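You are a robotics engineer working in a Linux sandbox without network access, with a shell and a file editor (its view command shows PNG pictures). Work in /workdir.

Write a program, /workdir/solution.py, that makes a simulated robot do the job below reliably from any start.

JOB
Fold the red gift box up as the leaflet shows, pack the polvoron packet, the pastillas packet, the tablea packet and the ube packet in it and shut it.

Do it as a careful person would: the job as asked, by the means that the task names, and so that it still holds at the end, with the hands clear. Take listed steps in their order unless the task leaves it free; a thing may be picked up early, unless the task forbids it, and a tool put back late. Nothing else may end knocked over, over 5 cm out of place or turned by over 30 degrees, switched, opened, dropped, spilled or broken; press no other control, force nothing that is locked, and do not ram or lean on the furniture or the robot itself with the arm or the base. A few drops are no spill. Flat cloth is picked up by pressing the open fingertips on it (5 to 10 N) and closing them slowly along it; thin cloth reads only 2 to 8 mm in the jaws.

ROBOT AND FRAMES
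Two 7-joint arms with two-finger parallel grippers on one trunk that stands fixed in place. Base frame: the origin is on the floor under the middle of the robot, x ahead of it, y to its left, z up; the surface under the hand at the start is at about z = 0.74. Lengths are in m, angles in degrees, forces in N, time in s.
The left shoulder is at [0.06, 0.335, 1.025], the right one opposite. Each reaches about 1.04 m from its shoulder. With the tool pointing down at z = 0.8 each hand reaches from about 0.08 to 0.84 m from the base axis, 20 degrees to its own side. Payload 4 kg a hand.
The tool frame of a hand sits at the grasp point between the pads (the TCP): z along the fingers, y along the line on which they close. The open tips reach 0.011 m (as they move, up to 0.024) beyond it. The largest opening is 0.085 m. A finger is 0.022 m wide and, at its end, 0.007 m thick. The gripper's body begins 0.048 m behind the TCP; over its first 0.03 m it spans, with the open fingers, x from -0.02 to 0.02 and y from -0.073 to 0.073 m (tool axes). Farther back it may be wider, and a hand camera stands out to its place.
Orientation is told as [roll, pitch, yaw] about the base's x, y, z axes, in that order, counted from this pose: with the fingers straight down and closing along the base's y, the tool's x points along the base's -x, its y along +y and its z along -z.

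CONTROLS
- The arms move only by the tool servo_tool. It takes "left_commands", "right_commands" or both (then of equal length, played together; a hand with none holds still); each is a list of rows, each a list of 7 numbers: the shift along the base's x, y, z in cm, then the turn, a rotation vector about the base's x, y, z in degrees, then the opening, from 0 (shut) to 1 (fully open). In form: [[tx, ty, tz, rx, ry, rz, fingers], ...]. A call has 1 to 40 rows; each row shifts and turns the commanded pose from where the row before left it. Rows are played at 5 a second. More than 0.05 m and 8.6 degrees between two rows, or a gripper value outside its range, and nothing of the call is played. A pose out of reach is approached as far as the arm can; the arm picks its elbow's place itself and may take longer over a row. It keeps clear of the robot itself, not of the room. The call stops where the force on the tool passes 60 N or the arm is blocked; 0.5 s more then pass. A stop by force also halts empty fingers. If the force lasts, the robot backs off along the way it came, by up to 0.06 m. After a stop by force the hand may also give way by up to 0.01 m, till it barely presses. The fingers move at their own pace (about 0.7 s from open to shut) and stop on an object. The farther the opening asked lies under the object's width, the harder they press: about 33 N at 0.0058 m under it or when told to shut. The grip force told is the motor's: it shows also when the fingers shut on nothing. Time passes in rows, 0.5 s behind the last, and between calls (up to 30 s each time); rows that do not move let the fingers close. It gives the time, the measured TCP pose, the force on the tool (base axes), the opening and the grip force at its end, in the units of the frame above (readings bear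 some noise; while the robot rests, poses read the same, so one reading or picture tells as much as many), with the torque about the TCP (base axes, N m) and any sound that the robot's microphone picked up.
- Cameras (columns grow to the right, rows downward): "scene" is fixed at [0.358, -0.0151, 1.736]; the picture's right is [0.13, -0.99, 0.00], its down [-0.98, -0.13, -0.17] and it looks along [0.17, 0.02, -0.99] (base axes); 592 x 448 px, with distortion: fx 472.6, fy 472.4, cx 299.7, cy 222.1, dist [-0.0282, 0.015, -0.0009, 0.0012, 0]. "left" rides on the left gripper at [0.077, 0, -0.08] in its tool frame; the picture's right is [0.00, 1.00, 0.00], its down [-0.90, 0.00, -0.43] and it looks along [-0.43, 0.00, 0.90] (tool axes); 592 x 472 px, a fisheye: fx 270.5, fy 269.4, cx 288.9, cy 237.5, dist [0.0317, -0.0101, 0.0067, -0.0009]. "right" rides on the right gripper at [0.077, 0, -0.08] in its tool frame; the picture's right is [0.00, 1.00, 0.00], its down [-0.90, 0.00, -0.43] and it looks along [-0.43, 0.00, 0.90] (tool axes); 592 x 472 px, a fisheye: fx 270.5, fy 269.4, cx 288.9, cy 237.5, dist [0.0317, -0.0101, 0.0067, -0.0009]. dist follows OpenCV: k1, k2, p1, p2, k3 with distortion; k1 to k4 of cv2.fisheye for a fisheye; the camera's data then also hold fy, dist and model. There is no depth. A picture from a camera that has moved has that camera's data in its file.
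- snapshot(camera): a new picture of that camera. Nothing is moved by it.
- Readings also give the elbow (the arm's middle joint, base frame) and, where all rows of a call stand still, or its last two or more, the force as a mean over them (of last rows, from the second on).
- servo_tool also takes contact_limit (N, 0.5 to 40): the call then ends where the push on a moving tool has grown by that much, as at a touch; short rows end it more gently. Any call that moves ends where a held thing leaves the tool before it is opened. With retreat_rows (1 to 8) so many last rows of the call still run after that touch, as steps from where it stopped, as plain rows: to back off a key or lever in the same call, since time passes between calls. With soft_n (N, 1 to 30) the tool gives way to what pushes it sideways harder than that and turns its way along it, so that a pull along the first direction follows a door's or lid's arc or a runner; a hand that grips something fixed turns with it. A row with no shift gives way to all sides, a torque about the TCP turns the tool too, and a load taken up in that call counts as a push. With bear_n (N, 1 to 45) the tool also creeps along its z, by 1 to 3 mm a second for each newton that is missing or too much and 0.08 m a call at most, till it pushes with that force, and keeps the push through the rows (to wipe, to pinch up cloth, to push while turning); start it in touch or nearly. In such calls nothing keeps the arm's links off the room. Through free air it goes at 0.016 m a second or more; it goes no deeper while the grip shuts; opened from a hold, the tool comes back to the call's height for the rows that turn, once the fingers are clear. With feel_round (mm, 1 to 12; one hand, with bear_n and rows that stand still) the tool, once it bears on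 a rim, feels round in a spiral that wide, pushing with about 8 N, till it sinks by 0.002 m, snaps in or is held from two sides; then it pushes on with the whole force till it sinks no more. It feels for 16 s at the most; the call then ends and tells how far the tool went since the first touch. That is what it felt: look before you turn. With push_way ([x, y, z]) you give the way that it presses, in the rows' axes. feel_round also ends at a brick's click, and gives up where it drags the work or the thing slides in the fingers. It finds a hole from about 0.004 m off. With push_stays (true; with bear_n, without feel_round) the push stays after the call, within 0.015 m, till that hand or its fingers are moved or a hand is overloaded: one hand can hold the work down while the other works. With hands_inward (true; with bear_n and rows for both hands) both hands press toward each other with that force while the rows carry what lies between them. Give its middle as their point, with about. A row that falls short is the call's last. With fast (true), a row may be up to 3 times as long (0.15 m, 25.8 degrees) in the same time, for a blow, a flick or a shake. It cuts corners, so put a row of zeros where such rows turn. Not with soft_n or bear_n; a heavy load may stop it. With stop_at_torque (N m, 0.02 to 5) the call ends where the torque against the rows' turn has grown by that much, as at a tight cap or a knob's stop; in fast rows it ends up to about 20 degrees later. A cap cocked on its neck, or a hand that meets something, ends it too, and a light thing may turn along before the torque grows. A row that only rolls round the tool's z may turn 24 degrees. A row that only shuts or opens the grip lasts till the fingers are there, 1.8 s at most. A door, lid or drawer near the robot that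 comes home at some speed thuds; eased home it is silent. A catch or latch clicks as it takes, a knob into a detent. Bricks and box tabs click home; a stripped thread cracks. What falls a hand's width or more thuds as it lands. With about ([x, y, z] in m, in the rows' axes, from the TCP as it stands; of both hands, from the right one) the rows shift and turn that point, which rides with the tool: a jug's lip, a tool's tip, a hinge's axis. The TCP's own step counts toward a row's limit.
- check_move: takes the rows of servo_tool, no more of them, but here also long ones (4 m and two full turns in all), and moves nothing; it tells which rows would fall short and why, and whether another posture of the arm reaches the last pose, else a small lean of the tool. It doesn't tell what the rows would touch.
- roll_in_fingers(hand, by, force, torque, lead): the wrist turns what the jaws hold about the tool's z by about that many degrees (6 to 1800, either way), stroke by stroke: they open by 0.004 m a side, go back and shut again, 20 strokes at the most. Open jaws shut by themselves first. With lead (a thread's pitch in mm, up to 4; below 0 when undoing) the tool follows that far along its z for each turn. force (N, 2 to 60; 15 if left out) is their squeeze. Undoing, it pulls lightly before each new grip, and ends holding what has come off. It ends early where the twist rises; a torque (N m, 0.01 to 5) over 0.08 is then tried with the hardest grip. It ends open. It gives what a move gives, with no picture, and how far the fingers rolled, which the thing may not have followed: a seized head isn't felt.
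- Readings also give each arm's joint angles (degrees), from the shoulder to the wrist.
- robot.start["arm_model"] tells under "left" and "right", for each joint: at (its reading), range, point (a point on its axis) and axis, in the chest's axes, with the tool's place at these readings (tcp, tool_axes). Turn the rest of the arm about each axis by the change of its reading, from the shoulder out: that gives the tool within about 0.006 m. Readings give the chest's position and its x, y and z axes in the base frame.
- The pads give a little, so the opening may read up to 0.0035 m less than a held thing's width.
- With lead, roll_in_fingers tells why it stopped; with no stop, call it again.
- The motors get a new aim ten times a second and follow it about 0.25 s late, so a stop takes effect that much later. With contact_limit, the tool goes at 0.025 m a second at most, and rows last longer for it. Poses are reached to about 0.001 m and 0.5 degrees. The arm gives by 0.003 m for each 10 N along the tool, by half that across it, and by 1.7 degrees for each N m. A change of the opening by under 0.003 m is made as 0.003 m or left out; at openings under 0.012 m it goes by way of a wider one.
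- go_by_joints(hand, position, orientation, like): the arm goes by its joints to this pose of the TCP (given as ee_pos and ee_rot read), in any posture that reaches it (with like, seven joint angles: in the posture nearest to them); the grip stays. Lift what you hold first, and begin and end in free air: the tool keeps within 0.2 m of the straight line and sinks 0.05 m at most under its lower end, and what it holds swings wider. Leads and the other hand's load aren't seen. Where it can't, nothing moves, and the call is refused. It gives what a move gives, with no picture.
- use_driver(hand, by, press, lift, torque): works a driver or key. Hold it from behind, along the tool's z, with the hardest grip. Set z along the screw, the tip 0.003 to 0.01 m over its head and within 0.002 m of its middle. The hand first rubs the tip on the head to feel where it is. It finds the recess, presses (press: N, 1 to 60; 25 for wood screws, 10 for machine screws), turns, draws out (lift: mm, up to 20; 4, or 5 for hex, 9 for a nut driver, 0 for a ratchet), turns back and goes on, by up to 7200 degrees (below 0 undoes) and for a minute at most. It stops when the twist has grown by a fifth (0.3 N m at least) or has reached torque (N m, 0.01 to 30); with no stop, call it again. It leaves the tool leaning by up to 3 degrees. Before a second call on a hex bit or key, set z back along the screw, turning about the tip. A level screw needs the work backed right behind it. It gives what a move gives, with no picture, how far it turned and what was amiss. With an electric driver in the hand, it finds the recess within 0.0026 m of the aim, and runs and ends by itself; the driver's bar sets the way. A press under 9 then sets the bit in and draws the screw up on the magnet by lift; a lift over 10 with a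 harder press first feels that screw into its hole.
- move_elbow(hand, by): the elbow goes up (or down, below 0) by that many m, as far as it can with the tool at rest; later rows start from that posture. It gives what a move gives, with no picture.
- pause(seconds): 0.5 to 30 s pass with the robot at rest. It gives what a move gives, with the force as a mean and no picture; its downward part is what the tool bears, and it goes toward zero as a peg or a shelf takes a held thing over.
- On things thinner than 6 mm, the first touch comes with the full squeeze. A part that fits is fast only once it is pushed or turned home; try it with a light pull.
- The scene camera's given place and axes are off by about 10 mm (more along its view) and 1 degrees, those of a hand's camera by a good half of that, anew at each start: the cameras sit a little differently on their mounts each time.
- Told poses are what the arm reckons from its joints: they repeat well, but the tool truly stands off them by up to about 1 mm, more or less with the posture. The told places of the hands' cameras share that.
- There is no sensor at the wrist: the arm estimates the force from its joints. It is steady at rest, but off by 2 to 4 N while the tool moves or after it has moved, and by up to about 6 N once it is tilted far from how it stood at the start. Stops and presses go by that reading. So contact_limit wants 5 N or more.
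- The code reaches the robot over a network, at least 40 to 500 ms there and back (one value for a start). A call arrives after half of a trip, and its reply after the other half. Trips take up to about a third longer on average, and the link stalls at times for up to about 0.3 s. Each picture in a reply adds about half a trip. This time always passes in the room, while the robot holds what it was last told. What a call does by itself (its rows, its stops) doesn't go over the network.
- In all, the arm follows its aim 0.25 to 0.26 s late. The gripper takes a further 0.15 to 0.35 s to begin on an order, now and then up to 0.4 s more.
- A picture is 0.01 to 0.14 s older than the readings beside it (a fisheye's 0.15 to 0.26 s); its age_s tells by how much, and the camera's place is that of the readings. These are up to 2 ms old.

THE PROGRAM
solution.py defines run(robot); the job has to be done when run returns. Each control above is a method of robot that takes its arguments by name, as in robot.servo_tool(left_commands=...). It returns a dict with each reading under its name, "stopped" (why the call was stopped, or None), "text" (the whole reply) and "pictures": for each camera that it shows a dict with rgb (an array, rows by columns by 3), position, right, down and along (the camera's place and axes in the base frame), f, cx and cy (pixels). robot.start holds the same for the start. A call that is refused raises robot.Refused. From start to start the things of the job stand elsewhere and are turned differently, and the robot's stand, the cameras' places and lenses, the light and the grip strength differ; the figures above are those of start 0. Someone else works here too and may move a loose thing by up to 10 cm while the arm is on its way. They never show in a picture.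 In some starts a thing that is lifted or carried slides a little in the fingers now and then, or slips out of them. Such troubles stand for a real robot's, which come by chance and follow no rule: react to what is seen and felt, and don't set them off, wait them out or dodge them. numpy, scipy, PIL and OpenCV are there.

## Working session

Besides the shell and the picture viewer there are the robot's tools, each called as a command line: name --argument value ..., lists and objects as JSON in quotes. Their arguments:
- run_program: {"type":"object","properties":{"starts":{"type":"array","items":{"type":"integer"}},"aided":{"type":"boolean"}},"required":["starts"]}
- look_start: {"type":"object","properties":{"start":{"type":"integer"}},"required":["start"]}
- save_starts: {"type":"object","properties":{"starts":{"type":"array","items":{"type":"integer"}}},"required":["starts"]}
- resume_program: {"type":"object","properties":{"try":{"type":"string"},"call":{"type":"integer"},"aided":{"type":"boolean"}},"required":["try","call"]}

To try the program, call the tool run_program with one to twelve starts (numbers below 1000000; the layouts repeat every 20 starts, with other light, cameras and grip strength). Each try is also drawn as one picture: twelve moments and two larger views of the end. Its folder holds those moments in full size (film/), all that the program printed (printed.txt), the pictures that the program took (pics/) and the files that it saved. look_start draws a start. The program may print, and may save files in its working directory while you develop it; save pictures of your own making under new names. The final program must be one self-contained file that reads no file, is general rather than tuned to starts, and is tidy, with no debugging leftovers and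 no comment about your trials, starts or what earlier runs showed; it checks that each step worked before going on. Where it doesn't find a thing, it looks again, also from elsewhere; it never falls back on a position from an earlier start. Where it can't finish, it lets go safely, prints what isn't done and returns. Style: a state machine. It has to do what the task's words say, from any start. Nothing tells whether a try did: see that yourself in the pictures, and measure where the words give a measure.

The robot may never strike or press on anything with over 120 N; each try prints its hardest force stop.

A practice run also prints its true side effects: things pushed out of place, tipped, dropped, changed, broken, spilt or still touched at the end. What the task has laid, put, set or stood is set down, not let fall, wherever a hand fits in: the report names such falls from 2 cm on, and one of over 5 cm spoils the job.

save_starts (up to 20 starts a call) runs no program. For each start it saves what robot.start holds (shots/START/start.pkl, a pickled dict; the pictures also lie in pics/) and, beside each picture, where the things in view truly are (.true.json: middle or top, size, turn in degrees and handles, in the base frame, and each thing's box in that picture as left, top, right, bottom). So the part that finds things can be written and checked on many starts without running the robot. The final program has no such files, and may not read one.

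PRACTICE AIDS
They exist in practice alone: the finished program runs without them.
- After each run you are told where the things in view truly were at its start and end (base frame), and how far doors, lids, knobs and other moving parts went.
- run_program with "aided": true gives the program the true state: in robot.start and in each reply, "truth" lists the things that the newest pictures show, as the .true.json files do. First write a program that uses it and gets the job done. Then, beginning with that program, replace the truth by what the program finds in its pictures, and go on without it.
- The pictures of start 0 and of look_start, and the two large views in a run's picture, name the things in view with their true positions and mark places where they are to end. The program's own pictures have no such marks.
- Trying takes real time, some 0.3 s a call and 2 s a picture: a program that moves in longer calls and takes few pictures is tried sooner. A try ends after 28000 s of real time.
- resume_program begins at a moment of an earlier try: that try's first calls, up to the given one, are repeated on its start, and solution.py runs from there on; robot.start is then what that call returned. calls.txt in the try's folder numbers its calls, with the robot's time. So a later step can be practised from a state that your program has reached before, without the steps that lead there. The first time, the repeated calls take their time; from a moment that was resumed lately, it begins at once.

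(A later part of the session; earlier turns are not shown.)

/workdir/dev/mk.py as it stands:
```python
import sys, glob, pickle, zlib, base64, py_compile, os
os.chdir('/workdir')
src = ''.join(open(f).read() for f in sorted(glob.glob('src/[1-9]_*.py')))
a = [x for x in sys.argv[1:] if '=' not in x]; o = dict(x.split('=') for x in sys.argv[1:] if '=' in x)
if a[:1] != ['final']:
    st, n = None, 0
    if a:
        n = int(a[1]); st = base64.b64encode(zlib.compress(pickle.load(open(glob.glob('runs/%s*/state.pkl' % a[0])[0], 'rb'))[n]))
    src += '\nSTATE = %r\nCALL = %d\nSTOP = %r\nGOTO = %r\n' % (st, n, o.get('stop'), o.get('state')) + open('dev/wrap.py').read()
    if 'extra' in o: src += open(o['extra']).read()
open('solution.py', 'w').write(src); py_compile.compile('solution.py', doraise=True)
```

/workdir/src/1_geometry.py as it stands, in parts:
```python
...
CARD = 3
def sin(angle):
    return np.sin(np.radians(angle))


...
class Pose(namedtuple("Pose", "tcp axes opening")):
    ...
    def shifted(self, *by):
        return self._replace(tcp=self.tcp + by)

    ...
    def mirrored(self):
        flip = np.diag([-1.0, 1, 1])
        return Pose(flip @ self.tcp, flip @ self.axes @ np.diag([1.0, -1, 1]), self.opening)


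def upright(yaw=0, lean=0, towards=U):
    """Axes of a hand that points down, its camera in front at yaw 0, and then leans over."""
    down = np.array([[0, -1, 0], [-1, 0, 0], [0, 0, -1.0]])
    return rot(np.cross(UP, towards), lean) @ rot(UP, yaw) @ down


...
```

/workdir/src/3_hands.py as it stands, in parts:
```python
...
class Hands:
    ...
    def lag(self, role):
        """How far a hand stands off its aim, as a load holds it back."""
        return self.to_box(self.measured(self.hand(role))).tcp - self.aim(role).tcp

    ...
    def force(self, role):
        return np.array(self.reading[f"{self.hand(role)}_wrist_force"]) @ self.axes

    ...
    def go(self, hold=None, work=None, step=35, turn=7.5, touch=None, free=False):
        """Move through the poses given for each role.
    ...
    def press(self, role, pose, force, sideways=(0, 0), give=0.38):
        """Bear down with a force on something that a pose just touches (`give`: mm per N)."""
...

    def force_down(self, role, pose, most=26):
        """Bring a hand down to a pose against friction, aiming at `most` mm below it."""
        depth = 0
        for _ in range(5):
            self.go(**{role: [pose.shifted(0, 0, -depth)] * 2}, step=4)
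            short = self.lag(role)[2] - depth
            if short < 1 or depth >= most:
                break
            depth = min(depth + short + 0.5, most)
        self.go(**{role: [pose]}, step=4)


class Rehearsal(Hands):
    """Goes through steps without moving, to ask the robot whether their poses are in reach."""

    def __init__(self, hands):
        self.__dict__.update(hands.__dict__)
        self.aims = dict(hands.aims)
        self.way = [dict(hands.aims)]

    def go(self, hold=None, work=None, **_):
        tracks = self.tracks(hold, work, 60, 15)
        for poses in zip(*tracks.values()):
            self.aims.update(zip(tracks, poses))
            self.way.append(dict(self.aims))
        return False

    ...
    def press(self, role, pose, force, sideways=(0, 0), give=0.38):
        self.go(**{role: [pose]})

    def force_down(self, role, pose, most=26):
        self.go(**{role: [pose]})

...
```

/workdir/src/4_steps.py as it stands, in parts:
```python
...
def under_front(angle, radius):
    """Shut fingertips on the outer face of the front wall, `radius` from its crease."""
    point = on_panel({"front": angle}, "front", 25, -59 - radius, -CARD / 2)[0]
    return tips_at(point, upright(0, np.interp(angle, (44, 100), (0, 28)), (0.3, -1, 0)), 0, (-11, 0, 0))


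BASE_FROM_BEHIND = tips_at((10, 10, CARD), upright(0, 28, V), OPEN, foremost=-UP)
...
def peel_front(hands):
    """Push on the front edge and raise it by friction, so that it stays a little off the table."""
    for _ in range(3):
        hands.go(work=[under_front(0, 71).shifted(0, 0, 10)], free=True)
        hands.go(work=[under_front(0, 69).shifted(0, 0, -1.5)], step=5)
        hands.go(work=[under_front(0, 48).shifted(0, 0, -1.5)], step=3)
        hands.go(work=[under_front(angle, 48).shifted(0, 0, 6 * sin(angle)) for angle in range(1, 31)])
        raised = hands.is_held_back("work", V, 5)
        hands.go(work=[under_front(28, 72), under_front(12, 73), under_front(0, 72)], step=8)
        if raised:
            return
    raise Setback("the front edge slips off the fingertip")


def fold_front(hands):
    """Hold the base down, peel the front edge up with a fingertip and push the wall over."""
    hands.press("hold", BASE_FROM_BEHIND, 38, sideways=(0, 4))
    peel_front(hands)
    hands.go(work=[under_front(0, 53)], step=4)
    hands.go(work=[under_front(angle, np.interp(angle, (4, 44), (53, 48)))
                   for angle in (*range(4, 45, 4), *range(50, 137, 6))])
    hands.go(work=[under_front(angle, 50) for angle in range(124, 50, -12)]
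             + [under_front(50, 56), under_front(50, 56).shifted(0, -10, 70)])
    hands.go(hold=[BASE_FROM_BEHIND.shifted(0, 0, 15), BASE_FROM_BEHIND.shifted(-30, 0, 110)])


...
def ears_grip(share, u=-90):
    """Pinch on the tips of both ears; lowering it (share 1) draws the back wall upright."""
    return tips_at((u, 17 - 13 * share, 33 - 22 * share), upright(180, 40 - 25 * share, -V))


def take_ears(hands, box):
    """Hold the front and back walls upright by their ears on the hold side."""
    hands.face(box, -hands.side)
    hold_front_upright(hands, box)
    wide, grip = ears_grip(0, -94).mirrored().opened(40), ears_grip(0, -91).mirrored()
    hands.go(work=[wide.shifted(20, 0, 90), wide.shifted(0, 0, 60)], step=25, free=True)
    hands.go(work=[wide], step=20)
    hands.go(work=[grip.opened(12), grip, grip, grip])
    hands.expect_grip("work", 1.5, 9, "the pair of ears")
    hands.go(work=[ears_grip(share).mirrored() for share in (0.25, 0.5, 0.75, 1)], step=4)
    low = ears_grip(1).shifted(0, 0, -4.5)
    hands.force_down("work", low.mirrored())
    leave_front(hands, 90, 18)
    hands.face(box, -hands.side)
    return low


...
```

```bash
cd /workdir && sed -n '/^== 19 front/,/^== 38 front/p' runs/053_start2/log.txt | cut -c1-140 | sed -n '8,20p'; echo; sed -n '/^== 19 front/,/^== 36 front/p' runs/053_start5/log.txt | cut -c1-140 | sed -n '3,14p'; echo;  sed -n '/^== 125 sides/,/^== 224 sides/p' runs/053_start4/log.txt | grep -vE 'check|left the tool|unwind|go_to' | cut -c1-140 | sed -n '5,34p;58,75p'
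```

```text
27 press:581  R(10 15 17) F(-3 -4 18) w86 j81,39,79,130 box(0 -0 0)  
28 press:584  R(10 15 17) F(-2 -1 31) w86 j82,39,79,130 box(0 -0 0)  
29 press:584  R(10 14 17) F(-1 3 34) w86 j82,39,78,130 box(0 -0 0)  
30 peel_front:668  L(25 -142 35) F(1 2 2) w0 j101,42,45,62 box(0 -0 0)  
31 peel_front:669  L(24 -139 24) F(1 3 4) w0 j101,43,44,61 box(0 -0 0)  
32 peel_front:670  L(25 -133 24) F(2 -18 6) w0 j101,42,44,64 box(0 -0 0)  
33 peel_front:671  L(26 -132 24) F(1 1 3) w0 j101,42,44,64 box(1 5 -1)  stops so far: 1, the hardest at 60 N // stopped in row 2 (right hand
== SETBACK stopped in row 2 (right hand): the force on the tool passed its limit at 60 N (the readings are from after the stop); the command
34 let_go:1140  L(26 -130 144) F(0 2 -0) w25 j95,32,59,72 box(1 5 -1)  stops so far: 1, the hardest at 60 N
35 let_go:1140  R(9 48 130) F(-0 -0 -2) w85 j71,33,93,134 box(1 5 -1)  stops so far: 1, the hardest at 60 N
36 go_to:1094  L(-208 -0 179) F(-0 2 1) w85 j124,-3,27,78 R(208 -1 177) F(-1 1 -2) w85 j118,-3,49,102 box(-2 5 15)  stops so far: 1, the har
fit wrong 0.013
== 38 front (387 -85 15.1) err(0.2 -0.1 0.1) 

21 reach_for_front:662  L(25 -141 104) F(1 1 -1) w0 j108,50,57,134 R(-10 15 98) F(1 0 -1) w85 j49,22,86,109 box(0 -0 -0)  
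fit wrong 0.039
24 press:578  R(11 15 58) F(-0 -1 0) w85 j45,23,85,110 box(0 -0 -0)  
25 press:579  R(9 16 24) F(1 -0 0) w85 j46,24,82,111 box(0 -0 -0)  
26 press:581  R(10 16 17) F(-5 -2 12) w86 j45,24,82,111 box(0 -0 -0)  
27 press:584  R(10 16 17) F(-4 -1 26) w86 j46,24,81,111 box(0 -0 -0)  
28 press:584  R(10 16 16) F(-2 2 31) w86 j46,24,80,111 box(0 -0 -0)  
29 peel_front:668  L(25 -142 35) F(1 0 -1) w0 j111,58,50,127 box(0 -0 -0)  
30 peel_front:669  L(24 -140 24) F(1 -3 6) w0 j111,60,49,126 box(0 -0 -0)  
31 peel_front:670  L(25 -131 24) F(1 -1 1) w0 j108,58,52,129 box(1 4 -0)  stops so far: 1, the hardest at 60 N // stopped in row 8 (right ha
== SETBACK stopped in row 8 (right hand): the force on the tool passed its limit at 60 N (the readings are from after the stop); the command
32 let_go:1140  L(25 -130 144) F(2 1 -2) w25 j102,44,65,139 box(1 4 -0)  stops so far: 1, the hardest at 60 N

131 hold_front_upright:787  R(-40 -58 52) F(2 -1 0) w3 j116,-28,23,94 box(-1 1 -1) B 64 F 90 
132 take_ears:808  L(94 0 111) F(1 -1 -0) w40 j120,-84,-40,43 box(-0 1 0)  
133 take_ears:809  L(94 1 51) F(-1 -1 2) w40 j121,-71,-43,29 box(-0 1 0)  
134 take_ears:810  L(91 1 51) F(1 -0 2) w3 j120,-72,-43,30 box(-0 1 0) LBE 89 LFE 89 
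135 take_ears:812  L(88 2 48) F(1 -0 21) w3 j104,-120,-37,89 box(-0 1 0) B 75 LBE 91 LFE 91 
136 force_down:592  L(87 1 47) F(2 -5 28) w3 j104,-120,-37,89 box(-0 1 0) LBE 93 
137 force_down:592  L(85 -1 37) F(2 -8 43) w4 j104,-118,-36,87 box(-1 0 -1) B 87 F 92 LBE 94 LFE 94 
138 force_down:592  L(85 -2 32) F(5 -12 49) w4 j104,-117,-35,86 box(-1 -1 -1) B 92 
139 force_down:592  L(85 -2 32) F(6 -12 52) w4 j104,-117,-35,86 box(-1 -1 -1)  
140 force_down:597  L(89 -2 33) F(-2 -0 5) w3 j104,-118,-36,88 box(-1 0 -1) LBE 90 LFE 90 
141 leave_front:710  R(-59 -59 137) F(1 -0 0) w50 j113,-24,38,89 box(-1 0 0)  
142 fold_side:852  L(-96 -3 34) F(2 -2 2) w3 j111,-114,-20,86 box(-2 -1 -1) tilt11 LW 9 
143 fold_side:853  R(263 -0 126) F(-2 -1 2) w0 j99,20,54,176 box(-2 -1 -1) tilt11  
144 fold_side:854  R(222 0 43) F(-3 -1 3) w0 j104,44,49,158 box(-2 -1 -1) tilt11  
145 fold_side:855  L(-89 -2 33) F(-2 -0 6) w3 j104,-119,-36,89 box(1 0 -1) tilt1 F 91 LW 1 RI 12 RR 14 RW 8 
146 fold_side:857  R(136 -0 103) F(-0 1 2) w75 j106,44,47,132 box(1 0 -1) RI 1 RR 28 RW 3 
147 fold_side:857  R(83 -1 74) F(-0 1 1) w56 j102,49,51,118 box(1 0 -1)  
148 fold_side:857  R(81 -1 31) F(-1 1 0) w31 j100,54,52,111 box(1 0 -1) B 90 RBE 86 RFE 86 
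149 fold_side:859  R(83 -1 33) F(-1 0 -0) w24 j100,54,52,111 box(1 0 -1) RBE 88 RFE 88 
150 fold_side:859  R(85 -1 34) F(-1 1 0) w20 j100,54,52,111 box(1 0 -1)  
151 fold_side:859  R(87 -1 34) F(1 1 -1) w16 j100,54,52,112 box(1 0 -1)  
152 fold_side:859  R(89 -1 33) F(-0 0 0) w12 j101,54,52,112 box(1 0 -1)  
153 fold_side:859  R(90 -1 32) F(-2 1 0) w8 j101,54,52,112 box(1 0 -1)  
154 fold_side:861  R(90 -1 32) F(0 1 1) w3 j101,54,52,111 box(1 0 -1) RBE 91 RFE 91 
155 fold_side:863  R(89 -1 115) F(0 -0 -1) w0 j97,45,61,118 box(1 0 -1) RBE 80 RFE 83 
156 fold_side:865  R(88 -0 96) F(-1 0 1) w0 j97,47,60,117 box(1 0 -1)  
157 fold_side:866  R(89 -0 81) F(-0 0 -0) w0 j98,48,58,116 box(1 0 -1)  
158 fold_side:867  R(99 -10 150) F(-1 1 0) w0 j97,43,65,120 box(1 0 -1)  
159 let_go:834  L(-110 -17 120) F(0 0 2) w40 j104,-130,-45,99 box(1 -1 -1) LBE 82 LFE 82 
fit wrong 0.042
189 fold_side:859  R(85 0 34) F(2 1 -2) w20 j100,52,52,112 box(-0 -1 -0) tilt1  
190 fold_side:859  R(87 1 33) F(-0 -0 -0) w16 j100,52,52,113 box(-0 -1 -0)  
191 fold_side:859  R(89 0 33) F(-1 1 0) w12 j100,52,52,113 box(-0 -1 -0)  
192 fold_side:859  R(91 0 32) F(-2 2 2) w8 j100,53,52,113 box(-0 -1 -0)  
193 fold_side:861  R(90 0 32) F(0 1 -0) w3 j100,53,52,113 box(-1 -1 -0) RBE 89 RFE 89 
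194 fold_side:863  R(90 0 114) F(-1 0 -0) w0 j97,45,61,118 box(-1 -1 -0) RFE 83 
195 fold_side:865  R(89 -0 96) F(-0 1 1) w0 j98,46,59,117 box(-1 -1 -0)  
196 fold_side:866  R(88 -0 81) F(0 1 -0) w0 j99,48,57,116 box(-0 -1 -0)  
197 fold_side:867  R(99 -10 151) F(-0 1 -0) w0 j97,42,64,120 box(-0 -1 -0)  
198 let_go:834  L(-110 -18 121) F(-0 1 2) w40 j105,-123,-49,94 box(-1 -1 -0) LBE 82 LFE 82 RBE 80 
fit wrong 0.037
== 203 sides (489 -57 -0.9) err(-0.6 -0.7 0.1) F 65/65 B 77/74 Lid -21/-17 LFE 84/82 LBE 83/82 RFE 89/83 RBE 89/80 RR 90/30 RI -62/1
206 take_front:702  R(-39 -92 102) F(1 2 2) w50 j140,-12,-15,72 box(1 1 -0)  
207 take_front:703  R(-39 -80 46) F(1 0 1) w50 j140,-10,-26,73 box(1 1 -0)  
208 take_front:704  R(-39 -80 47) F(2 2 2) w3 j140,-11,-26,73 box(1 -0 -0)  
209 hold_front_upright:787  R(-39 -59 52) F(2 -1 2) w3 j116,-8,21,75 box(1 1 -0) B 70 F 90 
210 take_ears:808  L(95 2 111) F(2 -0 3) w40 j120,-81,-48,44 box(1 1 -0)  
211 take_ears:809  L(94 1 51) F(0 0 2) w40 j120,-71,-51,33 box(1 1 -0)  
```

```bash
cd /workdir && python3 - <<'E'
s=open('src/3_hands.py').read()
a=s.index('    def force_down(self, role, pose, most=26):'); b=s.index('class Rehearsal')
s=s[:a]+'''    def force_down(self, role, pose, most, give=0.4):
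        """Bring a hand down to a pose against friction, with `most` N; tell how high above it stays."""
        depth = 0
        for _ in range(6):
            self.go(**{role: [pose.shifted(0, 0, -depth)] * 2}, step=4)
            short = self.lag(role)[2] - depth
            further = min(short, give * (most - self.force(role)[2]))
            if further < 1:
                break
            depth += further + 0.5
        return short


'''+s[b:]
s=s.replace('''    def force_down(self, role, pose, most=26):
        self.go(**{role: [pose]})
''','''    def force_down(self, role, pose, most, give=0.4):
        self.go(**{role: [pose]})
        return 0
''')
open('src/3_hands.py','w').write(s)
s=open('src/4_steps.py').read()
s=s.replace('''    low = ears_grip(1).shifted(0, 0, -4.5)
    hands.force_down("work", low.mirrored())
''','''    low = ears_grip(1).shifted(0, 0, -3.5)
    low = low.shifted(0, 0, hands.force_down("work", low.mirrored(), 42) + 2.5)
    hands.go(work=[low.mirrored()], step=4)
''')
s=s.replace("upright(180, 40 - 25 * share, -V))","upright(180, 40 - 25 * share, -V), CARD / 2)")
s=s.replace('hands.press("hold", BASE_FROM_BEHIND, 38, sideways=(0, 4))','hands.press("hold", BASE_FROM_BEHIND, 30, sideways=(0, 4))')
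s=s.replace("under_front(0, 48).shifted(0, 0, -1.5)","under_front(0, 49).shifted(0, 0, -1.5)").replace("under_front(angle, 48).shifted(0, 0, 6 * sin(angle))","under_front(angle, 49).shifted(0, 0, 5 * sin(angle))")
open('src/4_steps.py','w').write(s)
s=open('dev/wrap.py').read()
s=s.replace('''                ch = []
''','''                    elif np.linalg.norm(r[h + '_wrist_force']) > 9: info += ' [%s F(%.0f %.0f %.0f)]' % (h[0], *(np.array(r[h + '_wrist_force']) @ H.axes))
                    if fr.name in ('take_ears', 'force_down') and h + '_commands' in kw: info += ' g%.0f' % r[h + '_gripper_force']
                ch = []
''')
open('dev/wrap.py','w').write(s)
E
python3 dev/mk.py 053_start4 125 stop=pack
```

```text
(no output)
```

resume_program --try "053_start4" --call 125 --aided true

```text
start 4: the program ran to its end; ended at 402 s after 69 calls; force stops 0; side effects: none; picture: runs/054_start4/film.png
truly, at the start (base frame, m): red gift box middle [0.444, -0.114, 0.741], turned -95.0 degrees; polvoron packet middle [0.424, 0.207, 0.751], turned -91.0 degrees; red gift box inside top [0.448, -0.114, 0.743], turned -95.0 degrees; pastillas packet middle [0.575, 0.189, 0.75], turned -76.0 degrees; tablea packet middle [0.426, -0.402, 0.752], turned -113.0 degrees; ube packet middle [0.576, -0.42, 0.749], turned -92.0 degrees; red gift box left inner wall middle [0.46, 0.08, 0.741], turned to 0.0 degrees (shut 90.0, open 0.0); red gift box left back ear middle [0.542, -0.005, 0.741], turned to 0.0 degrees (shut 90.0, open 0.0); red gift box left wall top middle [0.457, 0.045, 0.741], turned to 0.0 degrees (shut 90.0, open 0.0); red gift box left outer wall middle [0.454, 0.011, 0.741], turned to -0.0 degrees (shut 90.0, open 0.0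); red gift box left lid wing middle [0.632, -0.023, 0.741], turned to 0.0 degrees (shut 90.0, open 0.0); red gift box left front ear middle [0.364, 0.009, 0.741], turned to -0.0 degrees (shut 90.0, open 0.0); red gift box back wall middle [0.534, -0.121, 0.741], turned to -0.0 degrees (shut 90.0, open 0.0); red gift box right inner wall middle [0.428, -0.307, 0.741], turned to 0.0 degrees (shut 90.0, open 0.0); red gift box lid middle [0.623, -0.128, 0.741], turned to -0.0 degrees (shut 90.0, open 0.0); red gift box right wall top middle [0.431, -0.273, 0.741], turned to 0.0 degrees (shut 90.0, open 0.0)
truly, at the end (base frame, m): red gift box middle [0.49, -0.055, 0.741], turned -90.0 degrees; polvoron packet middle [0.424, 0.207, 0.751], turned -91.0 degrees; red gift box inside top [0.494, -0.055, 0.743], turned -90.0 degrees; pastillas packet middle [0.575, 0.189, 0.75], turned -76.0 degrees; tablea packet middle [0.426, -0.402, 0.752], turned -113.0 degrees; ube packet middle [0.576, -0.42, 0.749], turned -92.0 degrees; red gift box right lid wing middle [0.569, -0.161, 0.859], turned to -1.3 degrees (shut 90.0, open 0.0); red gift box left lid wing middle [0.569, 0.05, 0.859], turned to -1.2 degrees (shut 90.0, open 0.0); red gift box left wall top middle [0.49, 0.035, 0.805], turned to 87.2 degrees (shut 90.0, open 0.0); red gift box right wall top middle [0.49, -0.146, 0.805], turned to 84.0 degrees (shut 90.0, open 0.0); red gift box tuck flap middle [0.596, -0.055, 0.94], turned to -0.0 degrees (shut 90.0, open 0.0); red gift box left outer wall middle [0.49, 0.038, 0.773], turned to 89.6 degrees (shut 90.0, open 0.0); red gift box right outer wall middle [0.49, -0.149, 0.773], turned to 89.6 degrees (shut 90.0, open 0.0); red gift box left inner wall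 middle [0.49, 0.031, 0.774], turned to 92.1 degrees (shut 90.0, open 0.0); red gift box right inner wall middle [0.49, -0.142, 0.774], turned to 95.3 degrees (shut 90.0, open 0.0); red gift box left back ear middle [0.523, 0.035, 0.772], turned to 89.5 degrees (shut 90.0, open 0.0)
truly, parts that move: red gift box left inner wall turns from 90 (shut) to 0 (open) degrees: 0 at the start, 0 to 106.4 on the way, 92.1 at the end; red gift box left back ear turns from 90 (shut) to 0 (open) degrees: 0 at the start, -14 to 160.4 on the way, 89.5 at the end; red gift box left wall top turns from 90 (shut) to 0 (open) degrees: 0 at the start, 0 to 99 on the way, 87.2 at the end; red gift box left outer wall turns from 90 (shut) to 0 (open) degrees: -0 at the start, -0 to 90.4 on the way, 89.6 at the end; red gift box left lid wing turns from 90 (shut) to 0 (open) degrees: 0 at the start, -1.3 to 0.5 on the way, -1.2 at the end; red gift box left front ear turns from 90 (shut) to 0 (open) degrees: -0 at the start, -0 to 162 on the way, 89.5 at the end; red gift box back wall turns from 90 (shut) to 0 (open) degrees: -0 at the start, -0.5 to 149 on the way, 88.9 at the end; red gift box right inner wall turns from 90 (shut) to 0 (open) degrees: 0 at the start, 0 to 109.6 on the way, 95.3 at the end
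Not finished: dev stop; stopped at the step 'pack'.
```

```bash
cd /workdir && grep -vE 'check|left the tool|unwind|go_to' runs/054_start4/log.txt | cut -c1-140 | sed -n '7,60p'
```

```text
133 take_ears:811  L(94 0 52) F(-1 1 2) w40 j121,-71,-43,29 g0 box(-0 0 0)  
134 take_ears:812  L(91 1 52) F(-1 -1 2) w3 j120,-71,-43,30 g40 box(-0 0 0) LBE 90 LFE 89 
135 take_ears:814  L(88 1 48) F(1 -3 26) w3 j103,-120,-38,90 g40 box(-0 0 0) B 75 LBE 92 LFE 92 
136 force_down:592  L(88 0 47) F(2 -5 29) w3 j103,-120,-38,89 g40 box(-0 0 0) B 76 
137 force_down:592  L(86 -0 45) F(1 -7 37) w4 j104,-120,-37,89 g40 box(-0 -1 0) B 78 F 91 LBE 94 LFE 94 
138 force_down:592  L(86 -1 43) F(1 -7 38) w4 j104,-119,-37,89 g40 box(-0 -1 -1) B 80 
139 force_down:592  L(86 -1 42) F(3 -8 39) w4 j104,-119,-37,89 g41 box(-0 -1 -1) B 82 
140 force_down:592  L(86 -2 40) F(3 -8 39) w4 j104,-119,-37,89 g40 box(-0 -1 -1) B 84 
141 force_down:592  L(87 -2 39) F(3 -8 40) w3 j104,-119,-37,88 g40 box(-0 -1 -1)  
142 take_ears:817  L(90 -3 41) F(-1 1 2) w3 j104,-120,-38,90 g40 box(-0 -1 0) tilt1 LBE 90 LFE 90 
143 leave_front:712  R(-59 -59 137) F(1 0 1) w50 j113,-24,38,89 box(-0 -1 0) tilt1  
144 fold_side:855  L(-98 -3 45) F(3 -1 2) w3 j111,-117,-22,88 box(-2 -2 0) tilt11 LI 2 LR 3 LW 6 
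145 fold_side:856  R(263 -0 126) F(-3 1 2) w0 j99,19,55,175 box(-3 -2 0) tilt11  
146 fold_side:857  R(222 1 44) F(-2 -1 3) w0 j103,43,49,158 box(-3 -2 0) tilt11  
147 fold_side:858  L(-90 -3 42) F(0 -0 0) w3 j104,-121,-37,91 box(0 -1 0) tilt1 LR 1 LW 1 RI 9 RR 10 RW 12 
148 fold_side:860  R(136 -0 103) F(1 0 2) w75 j106,44,46,132 box(0 -1 0) tilt1 RBE 89 RFE 89 RI 5 RW 88 
149 fold_side:860  R(83 -1 75) F(-0 1 3) w55 j102,49,50,117 box(-1 -1 -1) tilt1 RI 12 RR 91 RW 90 
150 fold_side:860  R(80 -1 32) F(-2 2 3) w32 j100,54,52,111 box(0 -1 -1) tilt1 RI 68 
151 fold_side:862  R(83 -1 33) F(0 1 1) w24 j100,54,52,111 box(-1 -1 -1) tilt1 RI 82 RR 84 
152 fold_side:862  R(85 -1 34) F(-2 2 0) w22 j100,53,52,112 box(1 -1 -1) tilt1 RI 86 RR 82 RW 89 
153 fold_side:862  R(87 -1 34) F(0 1 -0) w17 j101,54,52,111 box(0 -1 -1) tilt1 RI 100 RR 73 
154 fold_side:862  R(89 -1 33) F(-1 0 3) w13 j101,54,52,111 box(0 -1 0) tilt1 RI 107 RR 70 
155 fold_side:862  R(91 -1 33) F(-1 1 4) w9 j101,54,52,112 box(0 -1 0) tilt1 RI 110 
156 fold_side:864  R(90 -0 33) F(0 0 5) w9 j101,54,52,112 box(0 -1 0) tilt1  
157 fold_side:866  R(89 -1 115) F(0 1 1) w0 j97,46,61,117 box(0 -1 0) tilt1 RI 106 RR 74 
158 fold_side:868  R(90 -0 96) F(-1 -0 1) w0 j97,47,60,117 box(0 -1 0) tilt1  
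159 fold_side:869  R(88 1 90) F(1 -3 19) w0 j98,47,59,117 box(-1 -2 0) RI 94 RR 85 RW 90 heard: click, click
160 fold_side:870  R(99 -10 150) F(-0 1 0) w0 j96,42,65,120 box(0 -1 0) tilt1  
161 let_go:837  L(-110 -18 132) F(-1 1 2) w40 j104,-131,-47,101 box(0 -1 0) LBE 82 LFE 82 
fit wrong 0.025
== 166 sides (490 -56 -0.3) err(0.2 0.5 -0.3) Lid -16/-18 LFE 87/82 LBE 84/82
169 take_wall:828  R(-89 -23 114) F(1 0 -1) w40 j109,51,50,107 box(-0 -0 0)  
170 take_wall:829  R(-90 -15 64) F(1 1 1) w40 j110,59,45,102 box(-0 -0 0)  
171 take_wall:830  R(-90 -15 65) F(1 1 0) w10 j110,59,44,102 box(1 -0 0)  
172 fold_side:855  R(-103 -15 67) F(1 1 -0) w10 j115,59,34,108 box(-2 -0 0) tilt11  
173 fold_side:856  L(265 0 126) F(-2 -1 -1) w0 j105,30,45,156 box(-2 -0 0) tilt11  
174 fold_side:857  L(221 0 44) F(2 -1 -0) w0 j107,37,32,152 box(-2 -0 0) tilt11  
175 fold_side:858  R(-91 -15 64) F(-0 2 2) w10 j111,59,44,102 box(1 1 0) tilt1 LI 7 LR 8 LW 14 
176 fold_side:860  L(135 1 104) F(0 -3 0) w75 j102,35,40,129 box(1 -0 0) LBE 90 LI 6 LR 6 LW 89 
177 fold_side:860  L(82 1 75) F(1 -0 2) w55 j91,39,50,117 box(-0 -0 0) LFE 90 LI 9 LR 93 
178 fold_side:860  L(80 1 32) F(-1 -1 4) w31 j87,43,54,113 box(-0 -0 0) LI 60 LR 99 
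179 fold_side:862  L(83 1 33) F(0 -2 3) w25 j88,42,53,113 box(1 -0 0) LI 76 LR 88 
180 fold_side:862  L(84 1 34) F(-2 -1 1) w22 j88,42,53,113 box(1 -0 0) LI 87 LR 81 
181 fold_side:862  L(86 1 34) F(-1 -1 2) w18 j88,42,53,113 box(1 -0 0) LI 97 LR 75 
182 fold_side:862  L(88 1 34) F(-1 -1 4) w13 j88,43,53,113 box(1 -0 0) LI 106 LR 70 
183 fold_side:862  L(89 2 34) F(-2 -0 3) w9 j88,43,53,113 box(-0 -0 0) LR 74 
184 fold_side:864  L(89 2 34) F(-1 0 3) w9 j88,43,53,113 box(-0 -0 0)  
185 fold_side:866  L(88 1 115) F(-2 -2 -0) w0 j85,37,62,117 box(1 -0 0) LI 102 LR 77 
186 fold_side:868  L(89 -1 96) F(1 -1 2) w0 j86,38,60,116 box(1 -0 0)  
187 fold_side:869  L(88 0 90) F(3 -4 19) w0 j87,39,59,116 box(1 -0 0) LI 92 LR 87 heard: click, click
188 fold_side:870  L(99 -10 150) F(0 -2 0) w0 j86,35,65,118 box(1 -0 0) F 89 
189 let_go:837  R(-110 -30 154) F(1 2 -0) w40 j109,46,53,113 box(1 -0 0)  
fit wrong 0.028
== 192 sides (491 -56 -0.0) err(0.6 -1.0 -0.0) Lid -17/-18 RR 90/84
```

```bash
cd /workdir; ls; wc -l src/*; cat src/1_geometry.py
```

```text
__pycache__
dev
pics
runs
shots
solution.py
src
start0
  163 src/1_geometry.py
  279 src/2_vision.py
  197 src/3_hands.py
  315 src/4_steps.py
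   78 src/5_packets.py
  305 src/6_job.py
 1337 total
"""Fold the red gift box, pack the four packets in it and shut it.

Lengths are in mm, angles in degrees. Motions are written in the box's frame: u to its
right, v to its back (where the lid is), z up from the table. The hand on the +u side is
called "work" and the other one "hold"; mirroring the frame swaps the two.
"""
import re
from collections import Counter, namedtuple
from contextlib import suppress
from itertools import chain

import cv2
import numpy as np
from scipy import ndimage
from scipy.spatial.transform import Rotation

# ------------------------------------------------------------------------------ geometry

U, V, UP = np.eye(3)
HANDS = ("left", "right")
ROLES = ("work", "hold")
SIDE_SIGN = {"left": -1, "right": 1}
OPEN = 85
TABLE_HEIGHT = 740
CARD = 3


def sin(angle):
    return np.sin(np.radians(angle))


def cos(angle):
    return np.cos(np.radians(angle))


def unit(vector):
    return np.asarray(vector, float) / np.linalg.norm(vector)


def rot(axis, angle):
    return cv2.Rodrigues(unit(axis) * np.radians(angle))[0]


def turn_between(start, end):
    """Rotation vector, in degrees, that takes one set of axes to another."""
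    return Rotation.from_matrix(end @ start.T).as_rotvec(degrees=True)


def rectangle(u0, u1, v0, v1):
    return [(u0, v0), (u1, v0), (u1, v1), (u0, v1)]


def along_outline(corners, spacing):
    """Points round a polygon, at most `spacing` apart."""
    corners = np.array(corners, float)
    return np.vstack([np.linspace(a, b, int(np.linalg.norm(b - a) / spacing) + 1, endpoint=False)
                      for a, b in zip(corners, np.roll(corners, -1, axis=0))])


# A panel of the flat blank: the panel it hangs on, a point of its crease, the direction in
# which it leaves the crease, and its outline.
Panel = namedtuple("Panel", "parent crease outward outline")


def make_panels():
    panels = {
        "base": Panel(None, None, None, rectangle(-93.2, 93.2, -59, 59)),
        "front": Panel("base", (0, -59), (0, -1), rectangle(-90, 90, -121.3, -59)),
        "back": Panel("base", (0, 59), (0, 1), rectangle(-90, 90, 59, 121.9)),
        "lid": Panel("back", (0, 121.9), (0, 1), rectangle(-83, 83, 121.9, 236.6)),
        "tuck": Panel("lid", (0, 236.6), (0, 1), [(-79, 236.6), (79, 236.6), (79, 275), (73, 289),
                                                  (59, 295), (-59, 295), (-73, 289), (-79, 275)]),
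    }
    ear = np.array([(90, 61.5), (144.5, 61.5), (144.5, 105), (120, 119), (90, 119)])
    wing = [(81.7, 124), (90, 124), (104, 130), (119, 145), (137, 173), (137, 213), (85, 231), (81.7, 231)]
    for side, sign in SIDE_SIGN.items():
        for name, parent, crease, outline in (
                ("front ear", "front", 90, ear * (1, -1)),
                ("back ear", "back", 90, ear),
                ("wall", "base", 93.2, rectangle(93.2, 156.2, -60.5, 60.5)),
                ("rim", f"{side} wall", 156.2, rectangle(156.2, 163.1, -56.3, 56.3)),
                ("lining", f"{side} rim", 163.1, [(163.1, -56.3), (223.5, -54), (223.5, 54), (163.1, 56.3)]),
                ("wing", "lid", 81.7, wing)):
            panels[f"{side} {name}"] = Panel(parent, (sign * crease, 0), (sign, 0), np.array(outline) * (sign, 1))
    return panels


PANELS = make_panels()


def panel_frames(angles):
    """For each panel, the rotation and shift that take it from the flat blank to its place."""
    frames = {"base": (np.eye(3), UP * CARD / 2)}
    for name, panel in PANELS.items():
        if panel.parent:
            axes, shift = frames[panel.parent]
            fold = rot((panel.outward[1], -panel.outward[0], 0), angles.get(name, 0))
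            crease = np.array([*panel.crease, 0.0])
            frames[name] = axes @ fold, shift + axes @ (crease - fold @ crease)
    return frames


def box_frame(box):
    """Axes and origin of the box's frame in the robot's base frame; yaw 0 faces the robot."""
    return rot(UP, box["yaw"] - 90), np.array([box["x"], box["y"], box["z"]])


class Pose(namedtuple("Pose", "tcp axes opening")):
    """Place of the grasp point, tool axes (as columns) and opening of a hand."""

    def opened(self, opening):
        return self._replace(opening=opening)

    def shifted(self, *by):
        return self._replace(tcp=self.tcp + by)

    def backed(self, by):
        return self._replace(tcp=self.tcp - self.axes[:, 2] * by)

    def turned(self, point, axis, angle):
        turn = rot(axis, angle)
        return Pose(turn @ (self.tcp - point) + point, turn @ self.axes, self.opening)

    def mirrored(self):
        flip = np.diag([-1.0, 1, 1])
        return Pose(flip @ self.tcp, flip @ self.axes @ np.diag([1.0, -1, 1]), self.opening)


def upright(yaw=0, lean=0, towards=U):
    """Axes of a hand that points down, its camera in front at yaw 0, and then leans over."""
    down = np.array([[0, -1, 0], [-1, 0, 0], [0, 0, -1.0]])
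    return rot(np.cross(UP, towards), lean) @ rot(UP, yaw) @ down


def standing(direction, camera):
    """Axes of a hand that stands in `direction` from its tips, its camera towards `camera`."""
    z = -unit(direction)
    x = unit(camera - z * (z @ camera))
    return np.array([x, np.cross(z, x), z]).T


def tip_length(opening):
    """How far the fingertips reach beyond the grasp point: they swing on an arc."""
    return np.sqrt(57.5 ** 2 - (37 - (OPEN - opening) / 2) ** 2) - 33


def tips_at(point, axes, opening=0, offset=(0, 0, 0), foremost=None):
    """Pose that has the middle of the fingertips, moved by `offset` in tool axes, at a point.

    With `foremost`, the tips' leading corner in that direction comes level with the point.
    """
    point = np.array(point, float) - axes @ offset
    if foremost is not None:
        x, y, _ = np.abs(axes.T @ foremost)
        point -= foremost * (11 * x + (opening / 2 + 7) * y)
    return Pose(point - axes[:, 2] * tip_length(opening), axes, opening)


def finger_at(point, axes, opening, which, depth=3.5):
    """Pose that has the tip of the finger lying in the direction `which` at a point."""
    return tips_at(point, axes, opening, (0, (opening / 2 + depth) * np.sign(axes[:, 1] @ which), 0))
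```

```bash
cd /workdir; cat src/3_hands.py
```

```text
# -------------------------------------------------------------------------------- motion

TOOL_AT_ZERO = np.diag([-1.0, 1, -1])
ARM_POSTURE = [-30, 35, -55, 85, 10, 70, 90]
MAX_ROWS = 40


class Setback(Exception):
    """A step did not go as planned; the hands must be freed and the work looked at again."""


class Hands:
    """Moves the two hands by poses in the box's frame, which `side` = -1 mirrors."""

    def __init__(self, robot):
        self.robot = robot
        self.reading = robot.start
        self.aims = {hand: self.measured(hand) for hand in HANDS}
        self.side, self.axes, self.origin = 1, np.eye(3), np.zeros(3)
        self.clicks = 0

    def face(self, box, side):
        axes, self.origin = box_frame(box)
        self.side, self.axes = side, axes @ np.diag([side, 1.0, 1])

    def hand(self, role):
        return "right" if (role == "work") == (self.side > 0) else "left"

    def to_base(self, pose):
        return Pose(self.origin + self.axes @ pose.tcp, self.axes @ pose.axes * (1, self.side, 1), pose.opening)

    def to_box(self, pose):
        return Pose((pose.tcp - self.origin) @ self.axes, self.axes.T @ pose.axes * (1, self.side, 1), pose.opening)

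    def measured(self, hand):
        turn = Rotation.from_euler("xyz", self.reading[f"{hand}_ee_rot"], degrees=True).as_matrix()
        return Pose(1000 * np.array(self.reading[f"{hand}_ee_pos"]), turn @ TOOL_AT_ZERO,
                    1000 * self.reading[f"{hand}_grip_width"])

    def aim(self, role):
        return self.to_box(self.aims[self.hand(role)])

    def lag(self, role):
        """How far a hand stands off its aim, as a load holds it back."""
        return self.to_box(self.measured(self.hand(role))).tcp - self.aim(role).tcp

    def is_held_back(self, role, direction, by):
        return self.lag(role) @ direction < -by

    def force(self, role):
        return np.array(self.reading[f"{self.hand(role)}_wrist_force"]) @ self.axes

    def width(self, role):
        return self.measured(self.hand(role)).opening

    def settle(self, *hands):
        """Count further moves from where the hands really are."""
        for hand in hands:
            self.aims[hand] = self.measured(hand).opened(self.aims[hand].opening)

    def track(self, hand, way, step, turn):
        """The poses of a way, with more between them so that no stride is too long."""
        last, poses = self.aims[hand], []
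        for pose in map(self.to_base, way):
            shift, swing = pose.tcp - last.tcp, turn_between(last.axes, pose.axes)
            count = int(max(np.linalg.norm(shift) / step, np.linalg.norm(swing) / turn)) + 1
            for share in np.arange(1, count + 1) / count:
                poses.append(Pose(last.tcp + share * shift,
                                  Rotation.from_rotvec(share * swing, degrees=True).as_matrix() @ last.axes,
                                  last.opening + share * (pose.opening - last.opening)))
            last = pose
        return poses

    def tracks(self, hold, work, step, turn):
        tracks = {self.hand(role): self.track(self.hand(role), way, step, turn)
                  for role, way in (("hold", hold), ("work", work)) if way}
        length = max(map(len, tracks.values()))
        return {hand: track + track[-1:] * (length - len(track)) for hand, track in tracks.items()}

    @staticmethod
    def rows(start, poses):
        return [[*map(float, (pose.tcp - last.tcp) / 10), *map(float, turn_between(last.axes, pose.axes)),
                 float(np.clip(pose.opening / OPEN, 0, 1))] for last, pose in zip([start, *poses], poses)]

    def go(self, hold=None, work=None, step=35, turn=7.5, touch=None, free=False):
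        """Move through the poses given for each role.

        With `touch` (N) the move ends at a contact, and the result tells if there was one.
        `free` says that it ends in free air, where a drift of the aims can be taken out.
        """
        tracks = self.tracks(hold, work, step, turn)
        limit = {"contact_limit": touch} if touch else {}
        while any(tracks.values()):
            commands = {f"{hand}_commands": self.rows(self.aims[hand], track[:MAX_ROWS])
                        for hand, track in tracks.items()}
            self.reading = self.robot.servo_tool(**commands, **limit)
            for hand, track in tracks.items():
                self.aims[hand] = track[:MAX_ROWS][-1]
            text, stopped = self.reading["text"], self.reading["stopped"]
            self.clicks += text.count("click")
            played = MAX_ROWS
            if stopped or "short by" in text:
                self.settle(*tracks)
                if not stopped:
                    raise Setback("a pose was out of reach")
                if "left the tool" not in text:
                    if touch:
                        return True
                    raise Setback(stopped)
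                played = int(re.search(r"stopped in row (\d+)", text)[1]) - 1
            tracks = {hand: track[played:] for hand, track in tracks.items()}
        if free:
            self.settle(*tracks)
        return False

    def wrist_flipped(self, role):
        return self.reading[f"{self.hand(role)}_joint angles"][5] < 0

    def unwind(self, role, pose):
        """Rise to the height of a pose and go there by the joints, into the arm's usual posture."""
        rise = max(0, pose.tcp[2] - self.aim(role).tcp[2])
        with suppress(Setback):
            self.go(**{role: [self.aim(role).shifted(0, 0, rise)]})
        hand, pose = self.hand(role), self.to_base(pose)
        angles = Rotation.from_matrix(pose.axes @ TOOL_AT_ZERO).as_euler("xyz", degrees=True)
        self.reading = self.robot.go_by_joints(hand=hand, position=(pose.tcp / 1000).tolist(),
                                               orientation=angles.tolist(), like=ARM_POSTURE)
        self.settle(hand)

    def expect_grip(self, role, least, most, what):
        if not least <= self.width(role) <= most:
            raise Setback(f"{what} is not in the fingers")

    def press(self, role, pose, force, sideways=(0, 0), give=0.38):
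        """Bear down with a force on something that a pose just touches (`give`: mm per N)."""
        self.go(**{role: [pose.shifted(0, 0, 40)]}, free=True)
        self.go(**{role: [pose.shifted(0, 0, 6)]}, step=15)
        unloaded = self.force(role)
        self.go(**{role: [pose.shifted(0, 0, -0.6 * give * force)]}, step=5)
        for _ in range(2):
            missing = (*sideways, force) - (self.force(role) - unloaded)
            self.go(**{role: [self.aim(role).shifted(*(-missing * (0.45, 0.45, give)))]}, step=4)
        if (self.force(role) - unloaded)[2] < force / 2:
            raise Setback("there was nothing to press on")

    def force_down(self, role, pose, most, give=0.4):
        """Bring a hand down to a pose against friction, with `most` N; tell how high above it stays."""
        depth = 0
        for _ in range(6):
            self.go(**{role: [pose.shifted(0, 0, -depth)] * 2}, step=4)
            short = self.lag(role)[2] - depth
            further = min(short, give * (most - self.force(role)[2]))
            if further < 1:
                break
            depth += further + 0.5
        return short


class Rehearsal(Hands):
    """Goes through steps without moving, to ask the robot whether their poses are in reach."""

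    def __init__(self, hands):
        self.__dict__.update(hands.__dict__)
        self.aims = dict(hands.aims)
        self.way = [dict(hands.aims)]

    def go(self, hold=None, work=None, **_):
        tracks = self.tracks(hold, work, 60, 15)
        for poses in zip(*tracks.values()):
            self.aims.update(zip(tracks, poses))
            self.way.append(dict(self.aims))
        return False

    def is_held_back(self, role, direction, by):
        return True

    def expect_grip(self, role, least, most, what):
        pass

    def press(self, role, pose, force, sideways=(0, 0), give=0.38):
        self.go(**{role: [pose]})

    def force_down(self, role, pose, most, give=0.4):
        self.go(**{role: [pose]})
        return 0

    def in_reach(self):
        strides = [max(max(np.linalg.norm(b[hand].tcp - a[hand].tcp) / 4,
                           np.linalg.norm(turn_between(a[hand].axes, b[hand].axes))) for hand in HANDS)
                   for a, b in zip(self.way, self.way[1:])]
        covered = np.cumsum(strides)
        picks = np.unique(np.searchsorted(covered, np.linspace(0, covered[-1], MAX_ROWS)))
        commands = {f"{hand}_commands": self.rows(self.way[0][hand], [self.way[i + 1][hand] for i in picks])
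                    for hand in HANDS}
        return "fall short" not in self.robot.check_move(**commands)["text"]
```

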